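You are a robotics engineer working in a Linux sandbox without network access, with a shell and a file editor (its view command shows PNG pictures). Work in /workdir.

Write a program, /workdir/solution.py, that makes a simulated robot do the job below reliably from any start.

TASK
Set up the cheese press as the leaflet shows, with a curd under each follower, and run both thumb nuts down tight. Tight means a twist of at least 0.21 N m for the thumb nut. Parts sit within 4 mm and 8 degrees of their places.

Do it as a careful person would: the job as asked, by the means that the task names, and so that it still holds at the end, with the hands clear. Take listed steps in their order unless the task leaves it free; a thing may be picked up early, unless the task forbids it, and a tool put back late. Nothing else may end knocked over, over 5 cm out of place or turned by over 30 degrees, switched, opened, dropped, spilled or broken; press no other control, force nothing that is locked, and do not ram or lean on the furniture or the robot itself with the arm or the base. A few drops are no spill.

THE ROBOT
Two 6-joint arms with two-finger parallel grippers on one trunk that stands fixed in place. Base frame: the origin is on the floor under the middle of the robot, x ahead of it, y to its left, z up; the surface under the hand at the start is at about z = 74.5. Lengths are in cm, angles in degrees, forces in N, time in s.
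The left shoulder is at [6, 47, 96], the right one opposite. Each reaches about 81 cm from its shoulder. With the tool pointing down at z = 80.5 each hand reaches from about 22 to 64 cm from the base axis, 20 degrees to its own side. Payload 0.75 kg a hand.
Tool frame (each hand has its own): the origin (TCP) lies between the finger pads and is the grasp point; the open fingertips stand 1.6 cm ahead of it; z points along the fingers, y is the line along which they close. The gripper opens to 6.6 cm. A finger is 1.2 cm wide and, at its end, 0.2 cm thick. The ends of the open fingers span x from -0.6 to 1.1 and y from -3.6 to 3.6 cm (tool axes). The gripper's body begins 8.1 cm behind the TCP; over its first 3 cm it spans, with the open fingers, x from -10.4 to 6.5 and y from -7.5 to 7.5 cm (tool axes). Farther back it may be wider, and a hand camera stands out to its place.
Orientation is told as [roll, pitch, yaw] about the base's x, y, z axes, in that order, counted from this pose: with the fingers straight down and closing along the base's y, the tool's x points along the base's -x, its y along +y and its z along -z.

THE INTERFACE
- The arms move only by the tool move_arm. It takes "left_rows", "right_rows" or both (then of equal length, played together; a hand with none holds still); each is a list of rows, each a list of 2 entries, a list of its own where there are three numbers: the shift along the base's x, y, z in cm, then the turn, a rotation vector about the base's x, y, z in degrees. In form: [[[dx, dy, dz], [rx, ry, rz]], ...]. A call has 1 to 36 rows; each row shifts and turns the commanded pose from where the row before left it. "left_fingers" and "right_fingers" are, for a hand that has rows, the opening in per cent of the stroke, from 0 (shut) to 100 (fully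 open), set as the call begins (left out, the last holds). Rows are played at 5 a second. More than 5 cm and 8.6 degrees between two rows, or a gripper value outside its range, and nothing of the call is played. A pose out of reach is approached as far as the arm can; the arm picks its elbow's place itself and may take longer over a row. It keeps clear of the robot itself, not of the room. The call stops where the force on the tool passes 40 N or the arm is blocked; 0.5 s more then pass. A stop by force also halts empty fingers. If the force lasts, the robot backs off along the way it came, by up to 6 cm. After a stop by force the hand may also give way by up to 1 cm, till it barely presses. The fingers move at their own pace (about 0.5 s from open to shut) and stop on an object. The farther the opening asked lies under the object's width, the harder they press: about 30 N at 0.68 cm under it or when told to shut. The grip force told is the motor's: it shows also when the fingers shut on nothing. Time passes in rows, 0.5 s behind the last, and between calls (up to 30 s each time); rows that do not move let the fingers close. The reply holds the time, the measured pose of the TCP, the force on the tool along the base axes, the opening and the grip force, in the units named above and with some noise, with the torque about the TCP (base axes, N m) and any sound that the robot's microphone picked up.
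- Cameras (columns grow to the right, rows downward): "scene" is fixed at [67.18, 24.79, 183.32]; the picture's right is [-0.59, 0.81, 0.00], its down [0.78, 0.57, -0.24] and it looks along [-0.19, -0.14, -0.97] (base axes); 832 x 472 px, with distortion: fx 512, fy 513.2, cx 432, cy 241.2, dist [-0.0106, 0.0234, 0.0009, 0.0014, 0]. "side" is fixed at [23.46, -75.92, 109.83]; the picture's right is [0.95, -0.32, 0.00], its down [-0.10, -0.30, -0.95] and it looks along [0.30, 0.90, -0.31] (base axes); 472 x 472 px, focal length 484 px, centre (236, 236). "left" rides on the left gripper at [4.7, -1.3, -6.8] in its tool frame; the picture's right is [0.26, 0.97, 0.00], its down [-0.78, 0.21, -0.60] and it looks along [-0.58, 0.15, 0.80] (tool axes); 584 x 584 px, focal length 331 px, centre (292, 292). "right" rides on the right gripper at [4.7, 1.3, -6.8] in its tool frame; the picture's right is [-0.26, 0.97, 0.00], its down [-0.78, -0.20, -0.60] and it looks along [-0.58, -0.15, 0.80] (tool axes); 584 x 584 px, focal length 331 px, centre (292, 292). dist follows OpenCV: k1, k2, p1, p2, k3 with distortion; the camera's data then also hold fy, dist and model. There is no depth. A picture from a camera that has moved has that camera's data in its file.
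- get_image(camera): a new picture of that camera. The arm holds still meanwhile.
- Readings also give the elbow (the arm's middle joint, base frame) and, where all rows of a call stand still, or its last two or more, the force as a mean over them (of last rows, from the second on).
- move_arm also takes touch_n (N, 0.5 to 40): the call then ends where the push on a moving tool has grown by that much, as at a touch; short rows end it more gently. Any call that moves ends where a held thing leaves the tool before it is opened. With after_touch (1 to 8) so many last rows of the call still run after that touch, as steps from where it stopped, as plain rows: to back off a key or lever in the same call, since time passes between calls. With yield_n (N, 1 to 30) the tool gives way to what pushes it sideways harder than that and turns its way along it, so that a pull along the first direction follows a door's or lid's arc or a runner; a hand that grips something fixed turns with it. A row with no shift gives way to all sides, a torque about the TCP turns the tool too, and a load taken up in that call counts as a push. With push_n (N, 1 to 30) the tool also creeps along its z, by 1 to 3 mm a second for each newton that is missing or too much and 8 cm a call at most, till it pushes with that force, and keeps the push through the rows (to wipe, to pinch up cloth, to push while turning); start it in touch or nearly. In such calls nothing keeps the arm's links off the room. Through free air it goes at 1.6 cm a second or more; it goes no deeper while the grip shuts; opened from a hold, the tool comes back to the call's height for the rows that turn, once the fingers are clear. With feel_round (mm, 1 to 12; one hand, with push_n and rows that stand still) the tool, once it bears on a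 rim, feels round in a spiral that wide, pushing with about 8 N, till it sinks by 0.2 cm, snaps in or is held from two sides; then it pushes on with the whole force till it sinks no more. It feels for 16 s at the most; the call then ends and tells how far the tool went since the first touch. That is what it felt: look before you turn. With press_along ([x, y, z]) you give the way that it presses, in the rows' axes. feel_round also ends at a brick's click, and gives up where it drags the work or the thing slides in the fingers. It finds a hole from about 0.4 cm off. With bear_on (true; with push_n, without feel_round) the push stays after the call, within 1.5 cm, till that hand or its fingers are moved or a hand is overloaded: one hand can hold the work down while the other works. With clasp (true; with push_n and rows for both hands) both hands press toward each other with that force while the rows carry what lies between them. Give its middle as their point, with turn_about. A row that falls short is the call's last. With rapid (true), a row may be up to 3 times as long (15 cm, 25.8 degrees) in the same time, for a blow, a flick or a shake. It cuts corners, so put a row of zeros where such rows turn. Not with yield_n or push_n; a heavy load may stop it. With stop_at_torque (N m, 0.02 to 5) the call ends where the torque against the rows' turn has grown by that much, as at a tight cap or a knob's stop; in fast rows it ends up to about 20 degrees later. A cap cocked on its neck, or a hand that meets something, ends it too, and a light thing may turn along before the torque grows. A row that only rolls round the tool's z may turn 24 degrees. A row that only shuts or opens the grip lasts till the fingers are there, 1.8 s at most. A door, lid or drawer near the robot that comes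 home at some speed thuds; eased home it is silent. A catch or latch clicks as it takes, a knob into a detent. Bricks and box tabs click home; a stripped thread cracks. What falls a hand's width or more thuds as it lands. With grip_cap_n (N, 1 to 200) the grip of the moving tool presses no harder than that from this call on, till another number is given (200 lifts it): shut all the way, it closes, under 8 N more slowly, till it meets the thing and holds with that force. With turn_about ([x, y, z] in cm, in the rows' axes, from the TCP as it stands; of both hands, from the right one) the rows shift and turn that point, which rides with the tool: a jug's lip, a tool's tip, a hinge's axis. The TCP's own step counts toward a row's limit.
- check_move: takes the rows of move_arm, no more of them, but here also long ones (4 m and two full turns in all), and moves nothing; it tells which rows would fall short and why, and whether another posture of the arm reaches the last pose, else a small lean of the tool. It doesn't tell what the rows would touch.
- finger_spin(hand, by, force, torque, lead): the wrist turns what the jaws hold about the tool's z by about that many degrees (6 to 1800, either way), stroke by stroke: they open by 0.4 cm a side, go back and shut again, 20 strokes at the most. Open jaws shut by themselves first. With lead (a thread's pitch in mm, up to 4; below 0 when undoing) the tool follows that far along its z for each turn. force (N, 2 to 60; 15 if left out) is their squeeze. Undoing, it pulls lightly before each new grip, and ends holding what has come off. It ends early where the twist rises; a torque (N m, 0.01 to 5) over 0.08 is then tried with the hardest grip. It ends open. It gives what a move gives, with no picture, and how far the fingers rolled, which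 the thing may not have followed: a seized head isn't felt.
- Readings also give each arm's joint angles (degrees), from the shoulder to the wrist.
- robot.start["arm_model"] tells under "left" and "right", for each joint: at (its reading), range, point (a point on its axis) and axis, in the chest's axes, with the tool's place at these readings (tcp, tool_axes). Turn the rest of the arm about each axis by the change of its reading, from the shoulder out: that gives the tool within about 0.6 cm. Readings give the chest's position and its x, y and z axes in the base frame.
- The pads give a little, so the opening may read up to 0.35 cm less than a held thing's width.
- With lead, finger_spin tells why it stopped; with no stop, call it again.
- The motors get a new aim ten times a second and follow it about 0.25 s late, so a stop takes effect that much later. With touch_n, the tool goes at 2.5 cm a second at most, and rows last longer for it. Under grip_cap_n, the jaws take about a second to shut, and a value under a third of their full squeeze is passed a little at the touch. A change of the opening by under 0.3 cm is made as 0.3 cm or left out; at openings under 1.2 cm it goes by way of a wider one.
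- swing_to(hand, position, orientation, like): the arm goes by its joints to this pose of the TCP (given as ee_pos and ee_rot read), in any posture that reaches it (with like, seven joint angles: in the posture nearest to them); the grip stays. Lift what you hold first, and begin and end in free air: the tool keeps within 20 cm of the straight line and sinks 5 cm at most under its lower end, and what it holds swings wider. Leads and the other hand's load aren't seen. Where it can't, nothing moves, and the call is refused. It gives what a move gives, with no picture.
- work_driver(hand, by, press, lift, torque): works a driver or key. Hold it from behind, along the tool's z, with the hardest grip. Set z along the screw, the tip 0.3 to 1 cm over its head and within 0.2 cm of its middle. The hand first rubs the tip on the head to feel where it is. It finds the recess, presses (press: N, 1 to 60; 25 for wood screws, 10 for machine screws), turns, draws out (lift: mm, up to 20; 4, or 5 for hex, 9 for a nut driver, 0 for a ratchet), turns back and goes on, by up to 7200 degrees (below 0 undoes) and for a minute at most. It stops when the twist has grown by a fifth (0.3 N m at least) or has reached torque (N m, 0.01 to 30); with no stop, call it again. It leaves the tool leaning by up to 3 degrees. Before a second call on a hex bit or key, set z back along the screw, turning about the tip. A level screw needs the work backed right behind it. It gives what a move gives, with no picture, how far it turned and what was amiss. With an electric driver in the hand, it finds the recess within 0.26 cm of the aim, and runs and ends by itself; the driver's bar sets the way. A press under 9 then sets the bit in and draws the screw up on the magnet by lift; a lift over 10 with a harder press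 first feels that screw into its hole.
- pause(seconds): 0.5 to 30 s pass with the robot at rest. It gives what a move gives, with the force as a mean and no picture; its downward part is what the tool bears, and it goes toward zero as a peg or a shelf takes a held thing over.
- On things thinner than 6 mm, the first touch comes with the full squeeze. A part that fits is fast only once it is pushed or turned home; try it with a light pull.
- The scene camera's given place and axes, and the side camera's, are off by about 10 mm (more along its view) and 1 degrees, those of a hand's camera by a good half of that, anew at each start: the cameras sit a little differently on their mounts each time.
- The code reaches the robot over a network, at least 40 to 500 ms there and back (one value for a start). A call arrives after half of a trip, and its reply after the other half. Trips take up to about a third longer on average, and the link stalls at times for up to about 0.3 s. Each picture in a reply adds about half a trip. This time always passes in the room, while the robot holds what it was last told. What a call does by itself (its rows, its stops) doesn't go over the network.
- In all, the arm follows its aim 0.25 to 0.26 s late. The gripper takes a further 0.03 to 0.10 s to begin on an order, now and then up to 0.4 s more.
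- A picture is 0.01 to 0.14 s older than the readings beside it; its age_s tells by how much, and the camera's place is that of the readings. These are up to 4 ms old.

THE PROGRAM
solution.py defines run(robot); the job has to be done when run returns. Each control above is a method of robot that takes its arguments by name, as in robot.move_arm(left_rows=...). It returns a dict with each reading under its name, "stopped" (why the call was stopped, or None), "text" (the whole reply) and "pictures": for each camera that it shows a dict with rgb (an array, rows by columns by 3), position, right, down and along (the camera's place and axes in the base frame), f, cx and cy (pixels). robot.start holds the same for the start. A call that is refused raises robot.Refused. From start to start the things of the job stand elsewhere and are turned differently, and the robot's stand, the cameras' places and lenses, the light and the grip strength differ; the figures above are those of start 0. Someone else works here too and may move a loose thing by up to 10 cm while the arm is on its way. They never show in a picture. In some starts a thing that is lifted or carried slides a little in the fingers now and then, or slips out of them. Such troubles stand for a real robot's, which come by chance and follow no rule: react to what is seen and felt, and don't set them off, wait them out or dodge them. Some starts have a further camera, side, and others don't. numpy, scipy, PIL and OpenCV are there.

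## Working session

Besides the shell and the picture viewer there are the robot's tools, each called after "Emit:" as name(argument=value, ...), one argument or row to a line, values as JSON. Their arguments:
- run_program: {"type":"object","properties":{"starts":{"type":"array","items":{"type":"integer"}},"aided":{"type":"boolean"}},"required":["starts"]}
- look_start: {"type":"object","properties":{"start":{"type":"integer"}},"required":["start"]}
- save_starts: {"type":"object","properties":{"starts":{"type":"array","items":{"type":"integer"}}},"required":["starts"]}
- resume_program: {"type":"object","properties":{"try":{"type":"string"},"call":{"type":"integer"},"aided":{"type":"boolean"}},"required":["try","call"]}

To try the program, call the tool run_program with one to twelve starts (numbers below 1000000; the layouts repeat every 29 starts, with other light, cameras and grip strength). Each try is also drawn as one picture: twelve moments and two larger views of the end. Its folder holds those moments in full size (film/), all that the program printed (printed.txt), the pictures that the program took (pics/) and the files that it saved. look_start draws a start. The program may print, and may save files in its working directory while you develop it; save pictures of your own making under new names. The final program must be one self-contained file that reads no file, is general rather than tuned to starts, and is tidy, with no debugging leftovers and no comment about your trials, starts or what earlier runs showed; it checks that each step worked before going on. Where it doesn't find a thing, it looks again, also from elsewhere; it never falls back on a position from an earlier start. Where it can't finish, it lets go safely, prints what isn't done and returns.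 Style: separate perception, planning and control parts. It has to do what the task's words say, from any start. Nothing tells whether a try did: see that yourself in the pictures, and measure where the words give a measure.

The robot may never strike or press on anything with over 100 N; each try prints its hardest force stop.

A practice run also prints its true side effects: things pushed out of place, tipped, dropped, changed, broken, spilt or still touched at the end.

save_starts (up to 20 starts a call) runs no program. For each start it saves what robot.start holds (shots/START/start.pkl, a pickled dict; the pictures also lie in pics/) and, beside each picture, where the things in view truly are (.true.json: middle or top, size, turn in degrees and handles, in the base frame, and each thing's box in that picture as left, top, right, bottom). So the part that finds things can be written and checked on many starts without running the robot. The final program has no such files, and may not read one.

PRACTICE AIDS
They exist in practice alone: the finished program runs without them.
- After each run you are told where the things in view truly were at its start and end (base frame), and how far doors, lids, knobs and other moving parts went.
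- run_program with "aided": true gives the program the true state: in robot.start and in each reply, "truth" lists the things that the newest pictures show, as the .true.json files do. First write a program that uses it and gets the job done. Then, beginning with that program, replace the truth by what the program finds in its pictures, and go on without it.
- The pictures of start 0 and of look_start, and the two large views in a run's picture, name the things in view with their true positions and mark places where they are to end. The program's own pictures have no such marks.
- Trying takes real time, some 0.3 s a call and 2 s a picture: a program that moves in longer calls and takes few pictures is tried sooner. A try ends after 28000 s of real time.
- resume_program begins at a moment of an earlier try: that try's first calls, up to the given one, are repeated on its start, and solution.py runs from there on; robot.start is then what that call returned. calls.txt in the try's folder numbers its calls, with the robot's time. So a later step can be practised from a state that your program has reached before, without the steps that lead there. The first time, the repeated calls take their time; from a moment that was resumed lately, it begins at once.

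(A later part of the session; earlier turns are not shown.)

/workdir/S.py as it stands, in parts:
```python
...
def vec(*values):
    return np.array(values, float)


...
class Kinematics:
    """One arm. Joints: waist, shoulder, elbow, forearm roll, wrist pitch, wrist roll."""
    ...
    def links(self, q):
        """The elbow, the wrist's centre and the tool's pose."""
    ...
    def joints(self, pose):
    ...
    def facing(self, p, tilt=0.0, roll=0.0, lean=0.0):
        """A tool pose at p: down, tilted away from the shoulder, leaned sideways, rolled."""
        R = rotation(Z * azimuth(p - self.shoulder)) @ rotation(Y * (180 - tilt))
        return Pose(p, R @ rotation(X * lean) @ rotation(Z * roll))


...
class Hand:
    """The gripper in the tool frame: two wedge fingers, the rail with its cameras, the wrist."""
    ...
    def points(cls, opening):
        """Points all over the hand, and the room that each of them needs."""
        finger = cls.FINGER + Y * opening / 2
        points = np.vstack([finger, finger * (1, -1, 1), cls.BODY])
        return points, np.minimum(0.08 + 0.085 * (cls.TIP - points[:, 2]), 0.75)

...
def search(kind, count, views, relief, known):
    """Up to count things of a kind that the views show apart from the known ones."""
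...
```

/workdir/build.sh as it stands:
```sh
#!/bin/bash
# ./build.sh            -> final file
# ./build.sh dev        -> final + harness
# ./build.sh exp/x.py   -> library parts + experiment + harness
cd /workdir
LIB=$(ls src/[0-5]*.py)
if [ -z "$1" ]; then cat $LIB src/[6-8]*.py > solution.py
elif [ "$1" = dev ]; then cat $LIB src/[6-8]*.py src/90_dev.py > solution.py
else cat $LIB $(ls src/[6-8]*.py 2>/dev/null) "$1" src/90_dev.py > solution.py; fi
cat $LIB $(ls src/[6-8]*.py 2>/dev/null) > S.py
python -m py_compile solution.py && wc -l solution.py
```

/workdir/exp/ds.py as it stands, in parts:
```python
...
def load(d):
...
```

```bash
cd /workdir; cat src/60_skills.py
```

```text
class Worker:
    """Carries out plans with the rig, checks them by eye and keeps the scene up to date."""

    def __init__(self, rig, scene, seats):
        self.rig, self.scene, self.seats = rig, scene, seats
        self.base_heights = {}

    def arm_of(self, eye):
        return self.rig.arms[self.rig.eyes.index(eye)]

    def surroundings(self, arm, *but):
        """All that may be in an arm's way or in its camera's: the things and the other hand."""
        hands = [Thing(GRIPPER, other.tool) for other in self.rig.arms if other is not arm]
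        return Scene(self.scene.table, self.scene.without(*but).things + hands)

    def travel(self, arm, goal, **options):
        load = arm.hold.local(arm.load.shape.skin[::len(arm.load.shape.skin) // 150 + 1]) if arm.load else ()
        route = plan_route(self.surroundings(arm, arm.load), arm.eye, arm.told, arm.eye.told_joints(goal), arm.opening, load)
        self.rig.play({arm: arm.through(route, 2.6 if arm.load else 3.6)}, **options)

    def park(self, arm):
        rest = rest_pose(arm.kinematics)
        if norm(arm.tool.p - rest.p) > 4:
            self.travel(arm, rest)

    def measure(self, arm, thing, views, doubt=0.6, need=SEEN, fixed=False):
        """Measures a thing anew."""
        if not refit(thing, Guess.resting(thing, doubt), views, self.surroundings(arm, thing).things, need, fixed):
            raise Setback(f"the {thing.kind.name} is not where it was")

    def measure_base(self, arm, views, doubt=0.6, need=GLIMPSED):
        """Measures the base anew. Each arm has it at a slightly different height, and starts from its own."""
        base, before = self.seats[0].part, self.seats[0].part.pose
        base.pose = Pose([*before.p[:2], self.base_heights.get(arm, before.p[2])], before.R)
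        self.measure(arm, base, views, doubt, need)
        self.base_heights[arm] = base.pose.p[2]
        self.carry_along(before)

    def carry_along(self, before):
        """What is seated in the press goes with the base, which stood at before."""
        for seat in self.seats[1:]:
            if seat.part:
                seat.part.pose = self.seats[0].part.pose @ before.inverse() @ seat.part.pose

    def measure_load(self, arm, view):
        """Sees how the load lies in the fingers."""
        seen = Thing(SQUEEZED_CURD if arm.load.kind is CURD else arm.load.kind, arm.load.pose)
        if not refit(seen, Guess.held(seen, arm.tool), [view], self.surroundings(arm, arm.load).things, GLIMPSED):
            raise Setback(f"the {seen.kind.name} is not in the fingers")
        arm.load.pose, arm.hold = seen.pose, seen.pose.inverse() @ arm.tool

    def measure_seat(self, arm, seat, views, doubt=0.6):
        if seat.host:
            self.measure_base(arm, views, doubt)
        if seat.host and seat.host.host:
            self.measure(arm, seat.host.part, views, doubt, GLIMPSED, fixed=True)

    def reach(self, take):
        """Brings the open fingers round a thing, looking at it twice on the way."""
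        arm, grip, planned = self.arm_of(take.eye), GRIPS[take.thing.kind], take.tool
        self.rig.fingers([arm], Hand.OPEN)
        self.travel(arm, take.tool.backed(LOOK_BACK))
        views = [self.rig.look(arm)]
        self.measure(arm, take.thing, views)
        if span(planned, take.tool) > 2 or norm(planned.p - take.tool.p) > 0.8:
            raise Setback(f"the {take.thing.kind.name} has been moved")
        self.rig.move(arm, take.tool.backed(3.0))
        views.append(self.rig.look(arm))
        self.measure(arm, take.thing, views, 0.3)
        self.rig.fingers([arm], grip.opening)
        tips = np.array([(Hand.PAD_X, end * grip.width / 2, Hand.TIP) for end in ENDS])
        self.rig.move(arm, take.tool.backed(1.6), 1.0)
        self.rig.settle(arm, take.tool.backed(1.6), tips, 0.15)
        self.rig.move(arm, take.tool.shifted(-0.05 * Z), 0.6, free=False)
        for _ in range(3):
            if norm(arm.tool(tips) - take.tool(tips)).max() > 0.25:
                self.rig.play({arm: [arm.told + arm.nudge(take.tool, tips)]}, free=False)
        off = take.tool.local(arm.tool(tips)) - tips
        if norm(off[:, :2]).max() > 0.5 or not -0.5 < off[:, 2].mean() < 0.9:
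            raise Setback(f"the fingers do not get round the {take.thing.kind.name}")

    def clench(self, arms, kind):
        grip = GRIPS[kind]
        self.rig.fingers(arms, 0, grip.force)
        for _ in range(3):
            if not grip.give and all(arm.opening < grip.width + 0.1 for arm in arms):
                break
            self.rig.call("pause", seconds=0.5)
        if not all(self.grips(arm, kind) for arm in arms):
            raise Setback(f"the fingers have missed the {kind.name}")

    @staticmethod
    def grips(arm, kind):
        """Whether the fingers stand as they do on a part of this kind."""
        grip = GRIPS[kind]
        return max(grip.width - grip.give - 0.6, 0.1) < arm.opening < grip.width - grip.give + 0.5

    def pick(self, take):
        """Takes a thing up and returns the take as it has turned out."""
        arm, thing = self.arm_of(take.eye), take.thing
        self.reach(take)
        self.clench([arm], thing.kind)
        thing.pose = thing.pose @ take.turn
        off_centre = arm.tool.local(thing.pose(GRIPS[thing.kind].point * (0, 1, 1) + X * take.hold.p[0]))[1]
        arm.load, arm.hold = thing, thing.pose.inverse() @ arm.tool.shifted(off_centre * arm.tool.R[:, 1])
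        self.lift_clear(arm)
        self.measure_load(arm, self.rig.look(arm))
        return Take(0, arm.eye, thing, Pose(), arm.hold, take.risk)

    def lift(self, arm, height):
        goal = arm.tool.shifted(height * Z)
        for _ in range(3):
            if goal.p[2] - arm.tool.p[2] > 0.6:
                self.rig.move(arm, goal, 0.8)

    def lift_clear(self, arm):
        """Lifts the load straight up, till it is out of whatever it stands on or in."""
        for _ in range(4):
            self.lift(arm, 2.2)
            if min(map(arm.load.gap, self.scene.without(arm.load).things)) > 0.4:
                break

    def put(self, carry):
        """Brings the load into its seat, lets it go and sees where it has come to rest."""
        arm, seat, thing = self.arm_of(carry.take.eye), carry.seat, carry.take.thing

        def tool(height):
            return (seat.pose @ carry.turn).shifted(Z * height) @ arm.hold

        self.travel(arm, tool(seat.entry + HOVER))
        if seat.host:
            self.thread(arm, seat, tool)
        if seat.host and thing.kind is NUT:
            seat.run = min(Arm.ROLL_END - arm.told[5], 270)
            self.rig.roll(arm, seat.run, 0)
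        else:
            self.lower(arm, tool, seat.release(arm.hold))
        thing.pose = Pose((seat.pose @ carry.turn).p, thing.pose.R if thing.kind is NUT else (seat.pose @ carry.turn).R)
        self.let_go([arm], thing.kind)
        self.rig.move(arm, arm.tool.backed(LOOK_BACK), 1.3)
        self.rig.fingers([arm], Hand.OPEN)
        views = [self.rig.look(arm)]
        self.measure_seat(arm, seat, views, 0.4)
        self.measure(arm, thing, views)

    def put_aside(self, thing):
        """Takes a thing out of the way, to a free spot."""
        takes = find_takes(self.scene, self.rig.eyes, thing)
        if not takes:
            raise Setback(f"a {thing.kind.name} lies in the way and cannot be taken")
        take = min(takes, key=lambda take: take.cost)
        self.clear_way_for(take.eye)
        self.put(plan_set_down(self.scene, self.pick(take)))

    def lower(self, arm, tool, height):
        """Lowers the load to a height above its seat; tool gives the tool's pose for such a height."""
        for _ in range(2):
            if arm.tool.p[2] - tool(height).p[2] > 0.35:
                self.rig.move(arm, tool(height - 0.1), 0.7, free=False)

    def thread(self, arm, seat, tool):
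        """Gets the load started in the mouth of its seat; tool gives the tool's pose for a height above the seat."""
        depth = min(seat.entry - seat.release(arm.hold), 1.2)
        for aside in (0, 0, 0.12, -0.12):
            self.aim(arm, seat, tool, aside)
            for beyond in (0.3, 0.8, 1.4):
                self.rig.press(arm, arm.tool.p[2] - tool(seat.entry - depth).p[2] + beyond)
                if arm.tool.p[2] < tool(seat.entry - 0.7 * depth + 0.18).p[2]:
                    return
            self.lift(arm, tool(seat.entry + HOVER).p[2] - arm.tool.p[2])
        raise Setback(f"the {seat.kind.name} does not go into its place")

    def aim(self, arm, seat, tool, aside):
        """Brings the load from its hover to just above the mouth of its seat, aside along the line of sight."""
        views = []
        for height, doubt in ((HOVER, 0.6), (0.9, 0.3)):
            if span(arm.tool, tool(seat.entry + height)) > 1:
                self.rig.move(arm, tool(seat.entry + height), 1.0)
            views.append(self.rig.look(arm))
            self.measure_load(arm, views[-1])
            self.measure_seat(arm, seat, views, doubt)
        ends = ENDS if seat.kind.period == OBLONG else (0,)
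        mouth = arm.hold.local([X * end * 0.82 * seat.kind.shape.radius for end in ends])
        goal = tool(seat.entry).shifted(aside * unit((arm.tool.p - views[-1].camera.p) * (1, 1, 0)))
        above = arm.eye.tool(arm.eye.told_joints(goal) - 0.45 * Arm.SHOULDER)
        self.rig.move(arm, above, 1.0)
        self.rig.settle(arm, above, mouth, 0.05)

    def let_go(self, arms, kind):
        for arm in arms:
            arm.load = None
        self.rig.fingers(arms, GRIPS[kind].width + RELEASE)

    def tighten(self, seat):
        """Runs a nut down onto its spring, stroke by stroke, and returns the twist that it then bears."""
        nut = seat.part
        nut.pose = level_pose(nut.pose.p, nut.pose.yaw)
        take = plan_turning(self.rig.eyes, nut)
        arm = self.clear_way_for(take.eye)
        self.reach(take)
        resists = seat.run > NUT_RUN - 250
        for _ in range(24):
            twist = self.twist_home(arm, nut) if resists else 0
            if twist > TIGHT:
                break
            resists = self.stroke(arm, seat)
            self.follow_nut(arm, seat, take.hold)
        self.rig.move(arm, arm.tool.backed(LOOK_BACK), 1.3)
        self.rig.fingers([arm], Hand.OPEN)
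        views = [self.rig.look(arm)]
        self.measure_base(arm, views, 1.0)
        self.measure(arm, nut, views, fixed=True)
        if twist <= TIGHT or nut.pose.p[2] > seat.pose.p[2] - NUT_TRAVEL + 0.4:
            raise Setback("the thumb nut does not run down")
        return twist

    def stroke(self, arm, seat):
        """Turns a nut with a grip that can slip, slowly near the end of its run, and tells whether it has resisted."""
        nut, opening = seat.part, GRIPS[NUT].opening
        most, pace = (270, 23.5) if seat.run < NUT_RUN - 550 else (135, 4)
        self.rig.roll(arm, -45 * max(0, np.ceil((arm.told[5] + most - Arm.ROLL_END) / 45)), opening)
        start = arm.told[5]
        self.rig.roll(arm, most, 0, 12, pace, stop_at_torque=0.1)
        stopped = self.rig.reply["stopped"]
        if not stopped and not self.grips(arm, NUT):
            raise Setback("the fingers have missed the thumb nut")
        self.rig.fingers([arm], opening)
        nut.pose, seat.run = screwed(nut.pose, arm.told[5] - start), seat.run + arm.told[5] - start
        if stopped:
            self.rig.anchor(arm)
        return bool(stopped)

    def follow_nut(self, arm, seat, hold):
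        """Keeps the open fingers round a nut, which sinks and may drag the press a little."""
        nut, before = seat.part, seat.part.pose
        guess = Guess(nut.pose, (0.4, 0.4, 0.15), (1, 1, 12), NUT.shape.middle)
        if not refit(nut, guess, [self.rig.look(arm)], self.surroundings(arm, nut).things, GLIMPSED, fixed=True):
            raise Setback("the thumb nut is not between the fingers")
        for thing in [seat.part for seat in self.seats if seat.part not in (None, nut)]:
            thing.pose = thing.pose.shifted((nut.pose.p - before.p) * (1, 1, 0))
        goal = Pose(nut.pose.p + hold.p, swing(arm.tool.axis, -Z) @ arm.tool.R)
        for _ in range(2):
            if norm(goal.p - arm.tool.p) > 0.2:
                self.rig.play({arm: [arm.told + arm.nudge(goal, np.zeros((1, 3)))]}, free=False)

    def twist_home(self, arm, nut):
        """Turns a nut on in small steps with the hardest grip. Returns the greatest twist beyond the wrist's friction."""
        opening = GRIPS[NUT].opening
        self.rig.roll(arm, -45 * (arm.told[5] > Arm.ROLL_END - 70) - 3, opening)
        friction, twist, greatest, start = max(self.rig.roll(arm, 3, opening), 0.04), 0, 0, arm.told[5]
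        while greatest < 1.5 * TIGHT and arm.kinematics.joints(arm.command)[5] < start + 40:
            twist = self.rig.roll(arm, np.clip(8 * (1.7 * TIGHT - twist), 0.7, 2), 0) - friction
            greatest = max(greatest, twist)
        self.rig.fingers([arm], opening)
        nut.pose = screwed(nut.pose, arm.told[5] - start)
        return greatest if greatest > 1.25 * TIGHT else 0

    def clear_way_for(self, eye):
        """Parks the other arm and returns the one with this eye."""
        for arm in self.rig.arms:
            if arm.eye is not eye:
                self.park(arm)
        return self.arm_of(eye)

    def free_hands(self):
        """Gets the hands out of the work, and sets down what they still hold."""
        for arm in self.rig.arms:
            if arm.load and self.grips(arm, arm.load.kind):
                self.lift_clear(arm)
                self.put(plan_set_down(self.scene, Take(0, arm.eye, arm.load, Pose(), arm.hold, 0)))
            elif arm.load or self.surroundings(arm).clearance(arm.tool(Hand.points(arm.opening)[0])).min() < 2.5:
                self.scene.things = self.scene.without(arm.load).things
                arm.load = None
                self.rig.fingers([arm], min(arm.opening + RELEASE, Hand.OPEN))
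                self.rig.move(arm, arm.tool.backed(4), 1.0, free=False)
        for arm in self.rig.arms:
            self.park(arm)
        self.rig.fingers(self.rig.arms, Hand.OPEN)

    def move_base(self):
        """Lifts the base by its collars with both hands to where both can work on it."""
        base, arms = self.seats[0].part, self.rig.arms
        goal, lift, holds = plan_base_move(self.scene, self.rig.eyes, base)
        for arm, hold in zip(arms, holds):
            self.reach(Take(0, arm.eye, base, Pose(), hold, 0))
        self.clench(arms, BASE)
        start = level_pose(base.pose.p, base.pose.yaw)
        holds = [start.inverse() @ arm.tool for arm in arms]

        def follow(poses, free=True):
            self.rig.play({arm: [arm.eye.told_joints(pose @ hold) for pose in poses] for arm, hold in zip(arms, holds)}, free)

        try:
            for rows in (6, 2):
                follow([start.shifted(Z * lift * (1 - (rows - 2) / 4 * (1 - share))) for share in eased(rows)])
            follow(base_way(start, goal, lift, int(span(start, goal) / 1.4) + 8)[1:])
        finally:
            now = (arms[0].tool @ holds[0].inverse()).toward(arms[1].tool @ holds[1].inverse(), 0.5)
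            base.pose = level_pose([*now.p[:2], start.p[2]], now.yaw)
            follow([base.pose.shifted(Z * (lift - (lift + 0.5) * share)) for share in eased(2 * lift)
                    if lift - (lift + 0.5) * share < now.p[2] - start.p[2]] or [base.pose], free=False)
            self.let_go(arms, BASE)
        self.rig.play({arm: arm.line(arm.tool.backed(LOOK_BACK), 1.3) for arm in arms})
        self.rig.fingers(arms, Hand.OPEN)
        for arm in arms:
            self.measure_base(arm, [self.rig.look(arm)], 1.0, SEEN)
```

```bash
cd /workdir; cat src/70_job.py src/90_dev.py
```

```text
# ======================================================================================
# THE JOB
# ======================================================================================

class Job:
    """Works through the leaflet, and takes stock anew after each setback."""

    SETBACKS, STEPS = 12, 45

    def __init__(self, robot):
        self.rig, self.worker, self.refusal = Rig(robot), None, robot.Refused
        self.laps, self.steps, self.tries, self.turned = 0, 0, 0, []

    def survey(self):
        """Pictures of the whole table."""
        arms, views = self.rig.arms, []
        for poses in zip(*[survey_poses(arm.kinematics, self.laps) for arm in arms]):
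            self.rig.play({arm: arm.through([arm.told, arm.eye.told_joints(pose)], 3.6) for arm, pose in zip(arms, poses)})
            views += [self.rig.look(arm) for arm in arms]
        self.laps += 1
        return views

    def get_bearings(self):
        """Calibrates the arms and finds the table and all that is on it."""
        self.rig.anchor(*self.rig.arms)
        views = []
        for _ in range(3):
            views += self.survey()
            if calibrate(views) > 60:
                relief, things = Relief(views), []
                for kind in KINDS:
                    things += search(kind, kind.count, views, relief, things)
                scene = Scene(relief.table(), things)
                if not scene.lacks():
                    things += fittings(scene.of(BOARD), scene.of(BAR)[0])
                    self.worker = Worker(self.rig, scene, leaflet_seats(scene.of(BASE)[0]))
                    return
        raise Setback("the parts are not all to be seen")

    def take_stock(self):
        """Checks what is known against new pictures, and looks for what is no longer where it was."""
        worker, scene, views = self.worker, self.worker.scene, []
        worker.free_hands()
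        for _ in range(3):
            views += self.survey()
            relief = Relief(views)
            worker.carry_along(find_base_again(worker.seats[0].part, views, relief, scene.things))
            review(scene, worker.seats, views, relief)
            if not scene.lacks():
                return
        raise Setback(f"a {scene.lacks()[0].name} is not to be seen")

    def fill(self, seat):
        """Carries a part into a seat or nearer to it. With each try it ventures farther from the plan that seems best."""
        worker, scene, eyes = self.worker, self.worker.scene, self.rig.eyes
        loose = [thing for thing in scene.things if thing.kind in GRIPS and all(thing is not other.part for other in worker.seats)]
        in_the_way = list(filter(seat.is_blocked_by, loose))
        if any(thing.kind is not seat.kind for thing in in_the_way):
            return worker.put_aside(max(in_the_way, key=lambda thing: thing.middle[2]))
        loose = in_the_way or [thing for thing in loose if thing.kind is seat.kind]
        choices, dice = [find_takes(scene, eyes, thing) for thing in loose], np.random.default_rng(self.steps)
        for take in itertools.chain(*choices):
            take.cost += max(self.tries - 1, 0) * dice.random()
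        carry = plan_carry(scene, eyes, choices, seat)
        worker.clear_way_for(carry.take.eye)
        take = worker.pick(carry.take)
        carry = plan_direct(scene, [take], carry.seat)
        if carry.take is None:
            carry = plan_carry(scene, eyes, [[take]], seat)
        worker.put(carry)
        if seat.holds(take.thing):
            seat.part, self.tries = take.thing, 0

    def next_step(self):
        """Does what is due. The first nut is tried once more when the second is tight."""
        seats = self.worker.seats
        empty = [seat for seat in seats if not seat.part]
        self.steps, self.tries = self.steps + 1, self.tries + 1
        if not seats[1].part and base_awkwardness(self.rig.eyes, [seats[0].part.pose])[0] > 25:
            self.worker.move_base()
        elif empty:
            self.fill(empty[0])
        else:
            self.turned.append(self.worker.tighten(seats[-2 + len(self.turned) % 2]))

    def left_to_do(self):
        if not self.worker:
            return ["the parts are not found, so nothing is set up"]
        missing = [f"a {seat.kind.name} is not in its place" for seat in self.worker.seats if not seat.part]
        return missing + ["the thumb nuts are not both known to be tight"] * (len(self.turned) < 3)

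    def do(self):
        for setbacks in range(self.SETBACKS):
            try:
                if not self.worker:
                    self.get_bearings()
                elif setbacks:
                    self.take_stock()
                while self.left_to_do() and self.steps < self.STEPS:
                    self.next_step()
                break
            except (Setback, self.refusal) as setback:
                print(f"Setback: {setback}")
        self.stand_clear()
        if self.left_to_do():
            print("Not done: " + "; ".join(self.left_to_do()))
        else:
            print("The press is set up; the nuts bore {:.2f} and {:.2f} N m.".format(*self.turned[1:]))

    def stand_clear(self):
        for _ in range(3 if self.worker else 0):
            try:
                return self.worker.free_hands()
            except (Setback, self.refusal) as setback:
                print(f"Setback: {setback}")


def run(robot):
    Job(robot).do()


# ---------------- practice harness (not part of the final program) ----------------
import pickle as _pickle, time as _time, traceback as _tb, os as _os, glob as _glob, copy as _copy
np.set_printoptions(precision=2, suppress=True, linewidth=200)
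_LOGF = open("dev.txt", "w")
def dbg(*a): print(*a, file=_LOGF, flush=True)
class _Spy:
    def __init__(s, robot): s._r = robot; s.start = robot.start; s.Refused = robot.Refused; s.log = []; s.truth = robot.start.get("truth"); s.time = robot.start.get("time", 0); s.pics = 0; s.offset = 0
    def _strip(s, o):
        d = dict(o); d["pictures"] = {c: {k: v for k, v in p.items() if k != "rgb"} for c, p in o.get("pictures", {}).items()}
        return d
    def __getattr__(s, name):
        f = getattr(s._r, name)
        def call(**k):
            try: o = f(**k)
            except s.Refused as e: dbg("REFUSED", name, e); raise
            s.log.append((name, k, s._strip(o)))
            if o.get("truth"): s.truth = o["truth"]
            s.time = o.get("time", s.time)
            extra = {a: b for a, b in o.items() if not a.startswith(("left_", "right_", "chest", "left joints", "right joints")) and a not in ("text", "time", "pictures", "truth", "stopped", "taken", "stops so far") and not a.startswith("stopped")}
            if o.get("stopped") or extra: dbg("  !call", len(s.log), name, "t", s.time, "stopped:", (o.get("stopped") or "")[:90], extra or "")
            return o
        return call
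def _registry():
    reg = {k: v for k, v in globals().items() if isinstance(v, (Kind, type)) and not k.startswith("_")}
    reg.update({k + ".shape": v.shape for k, v in reg.items() if isinstance(v, Kind)}); reg["SPY"] = SPY; reg["REFUSED"] = SPY.Refused
    return reg
def _dump(obj, name):
    ids = {id(v): k for k, v in _registry().items() if getattr(v, "__module__", "") != "builtins" and (not isinstance(v, type) or v.__module__ == Pose.__module__) or k == "REFUSED"}
    class P(_pickle.Pickler):
        def persistent_id(s, o): return ids.get(id(o))
    with open(name, "wb") as f: P(f).dump(obj)
def _load(name):
    reg = _registry()
    class U(_pickle.Unpickler):
        def persistent_load(s, k): return reg[k]
    return U(open(name, "rb")).load()
def _wrap(owner, name, after=None, before=None):
    f = owner[name] if isinstance(owner, dict) else getattr(owner, name)
    def g(*a, **k):
        memo = before(*a, **k) if before else None
        r = f(*a, **k)
        if after: after(r, memo, *a, **k)
        return r
    owner.__setitem__(name, g) if isinstance(owner, dict) else setattr(owner, name, g)
def _tag(): return "[%d %.0fs]" % (len(SPY.log), SPY.time)
_FITS = []
def _light(v): w = _copy.copy(v); w.rgb = None; return w
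def _refit_after(r, memo, thing, doubt, views, others, need, fixed=False):
    d = thing.middle - memo(thing.shape.middle)
    dbg("    fit#%d %-9s n%d sup %.2f moved %s turned %s tilt %.1f at %s%s" % (len(_FITS), thing.kind.name, len(views), thing.support, d, rotation_vector(thing.pose.R @ memo.R.T).round(1), thing.pose.tilt, thing.middle, "" if r else " FAILED"))
    _FITS.append((thing.kind, memo, thing.pose, [_light(v) for v in views], [_copy.copy(o) for o in others], doubt, None))
def _look_after(view, memo, rig, arm): SPY.pics += 1; view.index = len(SPY.log)
def _settle_after(r, memo, rig, arm, goal, points, tolerance):
    dbg("    settle %s: %d calls, miss %.2f -> %.2f off %s rot %s" % (arm.hand, len(SPY.log) - memo[0], memo[1], norm(arm.miss(arm.told, goal, points)[:-3]), (arm.tool(points) - goal(points)).mean(0), rotation_vector(arm.tool.R @ goal.R.T).round(1)))
_PLAYS = []
def _play_after(r, memo, rig, paths, free=True, **o):
    for arm, path in paths.items():
        _PLAYS.append((arm.hand, free, bool(arm.load), memo[arm.hand][0], path, memo[arm.hand][1], arm.told, len(SPY.log)))
        t = arm.eye.tool(path[-1])
        if not free or norm(arm.tool.p - t.p) > 0.45: dbg("    play %s %s rows %d free %s at %s off %s F %s" % (_tag(), arm.hand, len(path), free, arm.tool.p, arm.tool.p - t.p, rig.reply.get(arm.hand + "_contact_force")))
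def _step_before(job, *a):
    job.calls = SPY.offset + len(SPY.log)
    _dump(job, "ck_%d.pkl" % job.calls); dbg("checkpoint", job.calls, "time", SPY.time, "cpu %.0f" % _time.process_time())
def _bearings_after(r, memo, job):
    for t in job.worker.scene.things: dbg("  %-14s %s yaw %.0f tilt %.0f sup %.2f" % (t.kind.name, t.middle, t.pose.yaw, t.pose.tilt, getattr(t, "support", 0)))
    dbg("  table", job.worker.scene.table.min_bound, job.worker.scene.table.max_bound)
    for e in job.rig.eyes: dbg("  errors", e.errors)
def _hold(t): return "%s lean %.0f roll %.0f p %s" % (t.thing.kind.name, 180 - t.hold.tilt, np.degrees(np.arcsin(t.hold.R[2, 1])), t.hold.p)
_G = globals()
_wrap(_G, "refit", _refit_after, lambda thing, *a, **k: thing.pose)
_wrap(_G, "calibrate", lambda r, m, views: (dbg("calibrate", r), _dump([_light(v) for v in views], "survey_%d.pkl" % len(SPY.log))))
_wrap(Rig, "look", _look_after)
_wrap(Rig, "play", _play_after, lambda rig, paths, *a, **k: {arm.hand: (arm.told, arm.commands(p)[1]) for arm, p in paths.items()})
_wrap(Rig, "settle", _settle_after, lambda rig, arm, goal, points, tolerance: (len(SPY.log), norm(arm.miss(arm.told, goal, points)[:-3])))
_wrap(Worker, "reach", before=lambda w, t: dbg(_tag(), "REACH", w.arm_of(t.eye).hand, _hold(t), "cost %.1f tool tilt %.0f" % (t.cost, 180 - t.tool.tilt)))
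_wrap(Worker, "clench", lambda r, m, w, arms, kind: dbg("    width", [(a.opening, w.rig.reply[a.hand + "_finger_force"]) for a in arms]))
_wrap(Worker, "put", lambda r, m, w, c: dbg("    PUT off", c.seat.pose.local(c.take.thing.pose.p), "tilt %.1f" % c.take.thing.pose.tilt), lambda w, c: dbg(_tag(), "PUT", _hold(c.take), "to", c.seat.pose.p, "" if c.seat.host else "RELAY", "cost %.1f" % c.cost))
_wrap(Job, "next_step", before=_step_before)
_wrap(Job, "get_bearings", _bearings_after); _wrap(Job, "take_stock", _bearings_after, _step_before)
_wrap(Rig, "roll", lambda r, m, rig, arm, by, opening, *a, **k: dbg("    roll %.1f open %.1f -> j6 %.1f twist %.2f w %.2f F %s" % (by, opening, arm.told[5], r, arm.opening, rig.reply[arm.hand + "_contact_force"])))
_wrap(Worker, "tighten", lambda r, m, w, s: dbg("    TIGHT %.2f off" % r, s.pose.local(s.part.pose.p)), lambda w, s: dbg(_tag(), "TIGHTEN"))
_wrap(_G, "identify", lambda r, m, kind, pose, *a: dbg("    identify", kind.name, pose.p, "->", r and "%s %.2f" % (r.middle, r.support)))
def _setback_init(s, text): Exception.__init__(s, text); dbg(_tag(), "SETBACK", text); _save()
Setback.__init__ = _setback_init
def _save(): _pickle.dump((SPY._strip(SPY.start), SPY.log), open("log.pkl", "wb")); _dump(_FITS, "fits.pkl"); _dump(_PLAYS, "plays.pkl")
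def _resumed(robot):
    for line in open("/workdir/resume.txt").read().split():
        for ck in _glob.glob("/workdir/runs/%s/ck_*.pkl" % line):
            job = _load(ck)
            if -0.06 < robot.start["time"] - job.rig.reply["time"] < 2.5 and all(norm(np.subtract(job.rig.reply[h + "_ee_pos"], robot.start[h + "_ee_pos"])) < 0.4 for h in HANDS):
                dbg("resumed", ck); SPY.offset = job.calls
                for k, v in dict(steps=0, tries=0, turned=[], laps=1).items(): vars(job).setdefault(k, v)
                job.refusal = robot.Refused; return job
    raise RuntimeError("no checkpoint for time %s" % robot.start.get("time"))
_main = _G.get("experiment", lambda job: job.do())
def run(robot):
    global SPY
    SPY = _Spy(robot); t0 = _time.time()
    try: _main(_resumed(robot) if robot.start.get("time", 1) > 0 else Job(SPY))
    except Exception: dbg("\n".join(l for l in _tb.format_exc().splitlines() if "File" in l and " in g" not in l or not l.startswith(" "))); print(_tb.format_exc().splitlines()[-1])
    finally:
        dbg("real s", round(_time.time() - t0), "cpu", round(_time.process_time()), "sim", SPY.time, "pics", SPY.pics)
        _save()
Job.SETBACKS = 5
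```

```bash
cd /workdir; python - <<'E'
import pickle,re
d=pickle.load(open('runs/030_start12/probe.pkl','rb'))
seen=set()
for y,z,t,r,text in d:
    k=re.sub(r'[-\d.]+','#',text)
    if k not in seen: seen.add(k); print(y,z,t,r,text[:600]); print()
E
```

```text
-30 77 0 0 right hand would fall short: row 12, 13, 14, 15, 16, 17, 18, 19 (row 12: the arm would meet the robot's body; short by 1.0 cm and 2.0 degrees; no clear posture reaches the last pose from here)

-30 77 0 150 right hand would fall short: row 11, 12, 13, 14, 15, 16, 17, 18, 19 (row 11: the arm would meet the robot's body; short by 0.4 cm and 1.0 degrees; no clear posture reaches the last pose from here)

-30 77 30 0 right hand would fall short: row 1, 2, 3, 4, 5, 6, 7, 8, 9, 10, 11, 12, 13, 14, 15, 16, 17, 18, 19 (row 1: the arm can't take that pose from this posture; short by 4.7 cm and 7.0 degrees; no clear posture reaches the last pose from here)

-30 77 30 90 right hand would fall short: row 1, 2, 8, 9, 10, 11, 12, 13, 14, 15, 16, 17, 18, 19 (row 1: the arm can't take that pose from this posture; short by 4.7 cm and 9.0 degrees; no clear posture reaches the last pose from here)

-30 77 30 150 right hand would fall short: row 7, 8, 9, 10, 11, 12, 13, 14, 15, 16, 17, 18, 19 (row 7: the arm would meet the robot's body; short by 1.2 cm and 1.0 degrees; no clear posture reaches the last pose from here)

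-30 77 30 -90 right hand would fall short: row 1, 2, 3, 4, 5, 7, 8, 9, 10, 11, 12, 13, 14, 15, 16, 17, 18, 19 (row 1: the arm can't take that pose from this posture; short by 4.9 cm and 21.0 degrees; no clear posture reaches the last pose from here)

-30 83 0 0 right hand would fall short: row 14, 15, 16, 17, 18, 19 (row 14: the arm would meet the robot's body; short by 1.0 cm and 2.0 degrees; no clear posture reaches the last pose from here)

-30 83 0 150 right hand would fall short: row 13, 14, 15, 16, 17, 18, 19 (row 13: the arm would meet the robot's body; short by 0.5 cm and 1.0 degrees; no clear posture reaches the last pose from here)

-30 83 30 150 right hand would fall short: row 10, 11, 12, 13, 14, 15, 16, 17, 18, 19 (row 10: the arm would meet the robot's body; short by 0.5 cm and 1.0 degrees; no clear posture reaches the last pose from here)

-10 77 30 0 right hand would fall short: row 9, 10, 11, 12, 13, 14, 15, 16, 17, 18, 19 (row 9: the arm would meet the robot's body; short by 1.0 cm and 1.0 degrees; no clear posture reaches the last pose from here)

-10 77 30 150 right hand would fall short: row 8, 9, 10, 11, 12, 13, 14, 15, 16, 17, 18, 19 (row 8: the arm would meet the robot's body; short by 0.5 cm and 1.0 degrees; no clear posture reaches the last pose from here)

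-10 83 0 90 right hand would fall short: row 15, 16, 17, 18, 19 (row 15: the arm would meet the robot's body; short by 0.7 cm and 1.0 degrees; no clear posture reaches the last pose from here)

0 83 0 -90 right hand would fall short: row 16, 17, 18, 19 (row 16: the arm would meet the robot's body; short by 1.0 cm and 1.0 degrees; no clear posture reaches the last pose from here)

8 77 0 0 right hand would fall short: row 1, 2, 3, 11, 12, 13, 14, 15, 16, 17, 18, 19 (row 1: joint 2 at its end (1 is at the shoulder); short by 1.8 cm and 2.0 degrees; no clear posture reaches the last pose from here)

8 77 0 90 right hand would fall short: row 1, 2, 3, 14, 15, 16, 17, 18, 19 (row 1: joint 2 at its end (1 is at the shoulder); short by 1.8 cm and 1.0 degrees; no clear posture reaches the last pose from here)

8 77 0 150 right hand would fall short: row 1, 2, 3, 12, 13, 14, 15, 16, 17, 18, 19 (row 1: joint 2 at its end (1 is at the shoulder); short by 1.9 cm and 3.0 degrees; no clear posture reaches the last pose from here)

8 77 0 -90 right hand would fall short: row 1, 2, 3, 4, 14, 15, 16, 17, 18, 19 (row 1: joint 2 at its end (1 is at the shoulder); short by 2.0 cm and 5.0 degrees; no clear posture reaches the last pose from here)

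8 83 0 0 right hand would fall short: row 1, 2, 3, 4, 5, 6, 7, 8, 9, 10, 11, 12, 13, 14, 15, 16, 17, 18, 19 (row 1: joint 2 at its end (1 is at the shoulder); short by 1.7 cm and 2.0 degrees; no clear posture reaches the last pose from here)

14 83 30 0 right hand would fall short: row 1, 2, 3, 4, 5, 13, 14, 15, 16, 17, 18, 19 (row 1: the arm would meet the other arm; short by 2.0 cm and 2.0 degrees; no clear posture reaches the last pose from here)

14 83 30 90 right hand would fall short: row 1, 2, 3, 4, 5, 6, 7, 8, 9, 10, 11, 14, 15, 16, 17, 18, 19 (row 1: the arm would meet the other arm; short by 1.7 cm and 1.0 degrees; no clear posture reaches the last pose from here)

14 83 30 150 right hand would fall short: row 1, 2, 3, 4, 5, 6, 7, 8, 9, 10, 11, 12, 13, 14, 15, 16, 17, 18, 19 (row 1: the arm would meet the other arm; short by 1.5 cm and 2.0 degrees; no clear posture reaches the last pose from here)

14 83 30 -90 right hand would fall short: row 1, 2, 3, 4, 14, 15, 16, 17, 18, 19 (row 1: the arm would meet the other arm; short by 2.0 cm and 5.0 degrees; no clear posture reaches the last pose from here)

20 77 30 90 right hand would fall short: row 1, 2, 3, 4, 5, 6, 7, 8, 9, 12, 13, 14, 15, 16, 17, 18, 19 (row 1: joint 2 at its end (1 is at the shoulder); short by 3.4 cm and 1.0 degrees; no clear posture reaches the last pose from here)

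20 77 30 -90 right hand would fall short: row 1, 2, 3, 4, 5, 6, 7, 8, 9, 13, 14, 15, 16, 17, 18, 19 (row 1: joint 2 at its end (1 is at the shoulder); short by 3.5 cm and 7.0 degrees; no clear posture reaches the last pose from here)
```

```bash
cd /workdir; export OMP_NUM_THREADS=1; ./build.sh >/dev/null; cat > exp/k1.py <<'E'
import pickle,re,sys
sys.path.insert(0,'.')
from S import *
np.set_printoptions(precision=1,suppress=True,linewidth=200)
d=pickle.load(open('runs/030_start12/probe.pkl','rb'))
k=Kinematics((6,-47,96))
pts=Hand.points(6.6)[0]
for y,z,t,r,text in d:
    m=re.search(r'row ([\d, ]+) \(row (\d+): ([^;]+); short by ([\d.]+)',text)
    if not m: print(y,z,t,r,text[:80]); continue
    rows=[int(a) for a in m.group(1).split(',')]
    # last consecutive run
    first=19
    while first-1 in rows: first-=1
    if first==1 or 19 not in rows: continue
    x=35-first+(float(m.group(4)) if int(m.group(2))==first else 0.5)
    p=k.facing(vec(x,y,z),t,r); q=k.joints(p); el,wr,_=k.links(q)
    w=p(pts); i=w[:,0].argmin()
    print(y,z,t,r,'x %.1f'%x,'exact' if int(m.group(2))==first else '     ','hand minx',w[i],'wrist',wr,'elbow',el, m.group(3)[-12:])
E
python exp/k1.py
```

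```text
-30 77 0 0 x 24.0 exact hand minx [ 16.3 -27.   88. ] wrist [ 24. -30.  97.] elbow [ 14.7 -38.8 124.1] robot's body
-30 77 0 90 x 24.0 exact hand minx [ 16.1 -32.6  88. ] wrist [ 24. -30.  97.] elbow [ 14.7 -38.8 124.1] robot's body
-30 77 0 150 x 24.4 exact hand minx [ 16.2 -31.1  88. ] wrist [ 24.4 -30.   97. ] elbow [ 14.9 -38.8 124.1] robot's body
-30 77 0 -90 x 24.0 exact hand minx [ 13.2 -23.   92. ] wrist [ 24. -30.  97.] elbow [ 14.7 -38.8 124.1] robot's body
-30 77 30 90 x 27.5       hand minx [ 13.7 -35.8  94.1] wrist [ 19.7 -36.2  94.3] elbow [ 15.8 -39.2 123.9] this posture
-30 77 30 150 x 29.2 exact hand minx [ 15.6 -38.1  93.3] wrist [ 21.1 -35.9  94.3] elbow [ 16.4 -39.4 123.7] robot's body
-30 77 30 -90 x 28.5       hand minx [ 12.9 -26.1  88.5] wrist [ 20.5 -36.   94.3] elbow [ 16.1 -39.3 123.8] this posture
-30 83 0 0 x 22.0 exact hand minx [ 14.1 -27.4  94. ] wrist [ 22. -30. 103.] elbow [  9.  -43.8 126.3] robot's body
-30 83 0 90 x 21.9 exact hand minx [ 14.2 -33.1  94. ] wrist [ 21.9 -30.  103. ] elbow [  9.  -43.8 126.3] robot's body
-30 83 0 150 x 22.5 exact hand minx [ 14.4 -31.6  94. ] wrist [ 22.5 -30.  103. ] elbow [  9.3 -43.6 126.2] robot's body
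-30 83 0 -90 x 21.6 exact hand minx [ 10.4 -23.8  98. ] wrist [ 21.6 -30.  103. ] elbow [  8.8 -43.9 126.3] robot's body
-30 83 30 0 x 22.7 exact hand minx [  9.7 -37.5 100.1] wrist [ 15.7 -37.1 100.3] elbow [  5.5 -47.5 126.6] robot's body
-30 83 30 90 x 24.6 exact hand minx [ 11.2 -36.8 100.1] wrist [ 17.2 -36.7 100.3] elbow [  6.5 -46.5 126.6] robot's body
-30 83 30 150 x 25.5 exact hand minx [ 12.7 -39.2  99.3] wrist [ 18.  -36.6 100.3] elbow [  7.  -46.1 126.6] robot's body
-30 83 30 -90 x 24.6 exact hand minx [  8.7 -27.6  94.5] wrist [ 17.2 -36.7 100.3] elbow [  6.5 -46.5 126.6] robot's body
-10 77 0 0 x 24.4 exact hand minx [16.1 -9.8 88. ] wrist [ 24.4 -10.   97. ] elbow [ 15.2 -28.6 118.6] robot's body
-10 77 0 90 x 22.9 exact hand minx [ 15.7 -10.   86.5] wrist [ 22.9 -10.   97. ] elbow [ 14.4 -28.6 118.9] robot's body
-10 77 0 150 x 24.1 exact hand minx [16.4 -7.  88. ] wrist [ 24.1 -10.   97. ] elbow [ 15.  -28.6 118.7] robot's body
-10 77 0 -90 x 22.7 exact hand minx [10.1 -7.6 92. ] wrist [ 22.7 -10.   97. ] elbow [ 14.3 -28.6 119. ] robot's body
-10 77 30 0 x 27.0 exact hand minx [ 16.3 -13.7  84.8] wrist [ 22.1 -18.7  94.3] elbow [ 14.9 -31.2 120.6] robot's body
-10 77 30 90 x 24.4 exact hand minx [ 14.4 -21.2  94.1] wrist [ 19.9 -19.   94.3] elbow [ 13.8 -31.2 121. ] robot's body
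-10 77 30 150 x 27.5 exact hand minx [ 17.3 -11.2  86.2] wrist [ 22.5 -18.6  94.3] elbow [ 15.2 -31.2 120.6] robot's body
-10 77 30 -90 x 25.0 exact hand minx [  9.3 -13.3  88.5] wrist [ 20.4 -18.9  94.3] elbow [ 14.1 -31.2 120.9] robot's body
-10 83 0 0 x 22.5 exact hand minx [ 14.2 -10.1  94. ] wrist [ 22.5 -10.  103. ] elbow [ 12.9 -31.6 121.5] robot's body
-10 83 0 90 x 20.7 exact hand minx [ 13.6 -10.4  92.5] wrist [ 20.7 -10.  103. ] elbow [ 12.1 -31.7 121.8] robot's body
-10 83 0 150 x 22.5 exact hand minx [14.7 -7.3 94. ] wrist [ 22.5 -10.  103. ] elbow [ 12.9 -31.6 121.5] robot's body
-10 83 0 -90 x 20.4 exact hand minx [ 7.7 -8.3 98. ] wrist [ 20.4 -10.  103. ] elbow [ 11.9 -31.8 121.8] robot's body
-10 83 30 0 x 23.2 exact hand minx [ 12.8 -14.6  90.8] wrist [ 19.  -19.1 100.3] elbow [ 11.2 -35.8 124. ] robot's body
-10 83 30 90 x 23.0 exact hand minx [ 13.3 -21.5 100.1] wrist [ 18.8 -19.1 100.3] elbow [ 11.1 -35.8 124. ] robot's body
-10 83 30 150 x 23.8 exact hand minx [ 13.7 -11.9  92.2] wrist [ 19.5 -19.  100.3] elbow [ 11.4 -35.7 123.9] robot's body
-10 83 30 -90 x 22.9 exact hand minx [  7.3 -14.   94.5] wrist [ 18.7 -19.1 100.3] elbow [ 11.1 -35.8 124. ] robot's body
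0 77 0 0 x 24.5 exact hand minx [16.2 -0.5 88. ] wrist [24.5 -0.  97. ] elbow [ 15.3 -23.5 113.2] robot's body
0 77 0 90 x 22.5 exact hand minx [15.4 -0.7 86.5] wrist [22.5 -0.  97. ] elbow [ 14.3 -23.5 113.7] robot's body
0 77 0 150 x 24.2 exact hand minx [16.3  2.3 88. ] wrist [24.2 -0.  97. ] elbow [ 15.1 -23.5 113.3] robot's body
0 77 0 -90 x 22.4 exact hand minx [ 9.6  1.3 92. ] wrist [22.4  0.  97. ] elbow [ 14.2 -23.5 113.8] robot's body
0 77 30 0 x 26.9 exact hand minx [16.6 -4.7 84.8] wrist [22.8 -9.1 94.3] elbow [ 15.  -26.9 117.2] robot's body
0 77 30 90 x 24.2 exact hand minx [ 15.2 -12.   94.1] wrist [20.6 -9.3 94.3] elbow [ 13.8 -26.9 117.7] robot's body
0 77 30 150 x 27.1 exact hand minx [17.1 -2.2 86.2] wrist [23.  -9.1 94.3] elbow [ 15.  -26.9 117.2] robot's body
0 77 30 -90 x 24.0 exact hand minx [ 8.7 -5.  88.5] wrist [20.4 -9.3 94.3] elbow [ 13.7 -26.9 117.7] robot's body
0 83 0 0 x 22.5 exact hand minx [14.3 -0.8 94. ] wrist [ 22.5   0.  103. ] elbow [ 13.6 -25.4 116.3] robot's body
0 83 0 90 x 20.4 exact hand minx [13.3 -1.  92.5] wrist [ 20.4  -0.  103. ] elbow [ 12.6 -25.5 116.7] robot's body
0 83 0 150 x 22.5 exact hand minx [14.5  2.1 94. ] wrist [ 22.5   0.  103. ] elbow [ 13.6 -25.4 116.3] robot's body
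0 83 0 -90 x 20.0 exact hand minx [ 7.2  0.7 98. ] wrist [ 20.  -0. 103.] elbow [ 12.4 -25.5 116.8] robot's body
0 83 30 0 x 23.2 exact hand minx [13.2 -5.4 90.8] wrist [ 19.8  -9.4 100.3] elbow [ 12.2 -30.1 120.7] robot's body
0 83 30 90 x 22.5 exact hand minx [13.9 -4.8 89.7] wrist [ 19.2  -9.4 100.3] elbow [ 11.9 -30.1 120.8] robot's body
0 83 30 150 x 23.5 exact hand minx [13.6 -2.9 92.2] wrist [ 20.   -9.4 100.3] elbow [ 12.3 -30.  120.7] robot's body
0 83 30 -90 x 22.4 exact hand minx [ 7.3 -5.4 94.5] wrist [ 19.1  -9.4 100.3] elbow [ 11.9 -30.1 120.8] robot's body
8 77 0 0 x 24.5       hand minx [16.3  7.1 88. ] wrist [24.5  8.  97. ] elbow [ 15.3 -19.4 105.2] he shoulder)
8 77 0 90 x 21.5       hand minx [14.4  6.9 86.5] wrist [21.5  8.  97. ] elbow [ 13.8 -19.4 106.6] he shoulder)
8 77 0 150 x 23.5       hand minx [15.4  9.8 88. ] wrist [23.5  8.  97. ] elbow [ 14.8 -19.4 105.7] he shoulder)
8 77 0 -90 x 21.5       hand minx [ 8.7  8.5 92. ] wrist [21.5  8.  97. ] elbow [ 13.8 -19.4 106.6] he shoulder)
8 77 30 0 x 26.8 exact hand minx [16.8  2.7 84.8] wrist [23.3 -1.4 94.3] elbow [ 15.  -23.3 113.1] robot's body
8 77 30 90 x 24.1 exact hand minx [15.6  3.1 83.7] wrist [21.  -1.5 94.3] elbow [ 13.8 -23.3 113.7] robot's body
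8 77 30 150 x 27.1 exact hand minx [17.2  5.2 86.2] wrist [23.5 -1.3 94.3] elbow [ 15.1 -23.3 113. ] robot's body
8 77 30 -90 x 23.5 exact hand minx [ 8.5  2.2 88.5] wrist [20.5 -1.5 94.3] elbow [ 13.5 -23.3 113.8] robot's body
8 83 30 0 x 23.1 exact hand minx [13.4  2.1 90.8] wrist [ 20.1  -1.5 100.3] elbow [ 12.7 -25.5 116.7] robot's body
8 83 30 90 x 22.2 exact hand minx [13.9  2.8 89.7] wrist [ 19.4  -1.6 100.3] elbow [ 12.3 -25.6 116.9] robot's body
8 83 30 150 x 23.2 exact hand minx [13.5  4.6 92.2] wrist [ 20.2  -1.5 100.3] elbow [ 12.7 -25.5 116.7] robot's body
8 83 30 -90 x 22.0 exact hand minx [ 7.2  1.8 94.5] wrist [ 19.2  -1.6 100.3] elbow [ 12.2 -25.6 116.9] robot's body
14 77 30 0 x 26.8 exact hand minx [16.9  8.3 84.8] wrist [23.6  4.5 94.3] elbow [ 15.  -20.5 108.4] robot's body
14 77 30 90 x 24.1 exact hand minx [15.8  8.8 83.7] wrist [21.3  4.4 94.3] elbow [ 13.8 -20.6 109.2] robot's body
14 77 30 150 x 26.9 exact hand minx [17.1 10.9 86.2] wrist [23.7  4.5 94.3] elbow [ 15.1 -20.5 108.4] robot's body
14 77 30 -90 x 23.1 exact hand minx [ 8.3  7.7 88.5] wrist [20.4  4.4 94.3] elbow [ 13.4 -20.6 109.5] robot's body
14 83 30 0 x 22.5       hand minx [13.   7.7 90.8] wrist [ 19.9   4.3 100.3] elbow [ 12.7 -22.1 112.5] he other arm
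14 83 30 90 x 21.5       hand minx [13.4  8.5 89.7] wrist [ 19.    4.3 100.3] elbow [ 12.3 -22.2 112.7] he other arm
14 83 30 -90 x 21.5       hand minx [ 6.9  7.3 94.5] wrist [ 19.    4.3 100.3] elbow [ 12.3 -22.2 112.7] he other arm
20 77 30 90 x 23.5       hand minx [15.4 14.5 83.7] wrist [21.  10.3 94.3] elbow [ 13.6 -17.9 101.4] he shoulder)
20 77 30 -90 x 22.5       hand minx [ 7.9 13.2 88.5] wrist [20.1 10.3 94.3] elbow [ 13.2 -17.9 102. ] he shoulder)
```

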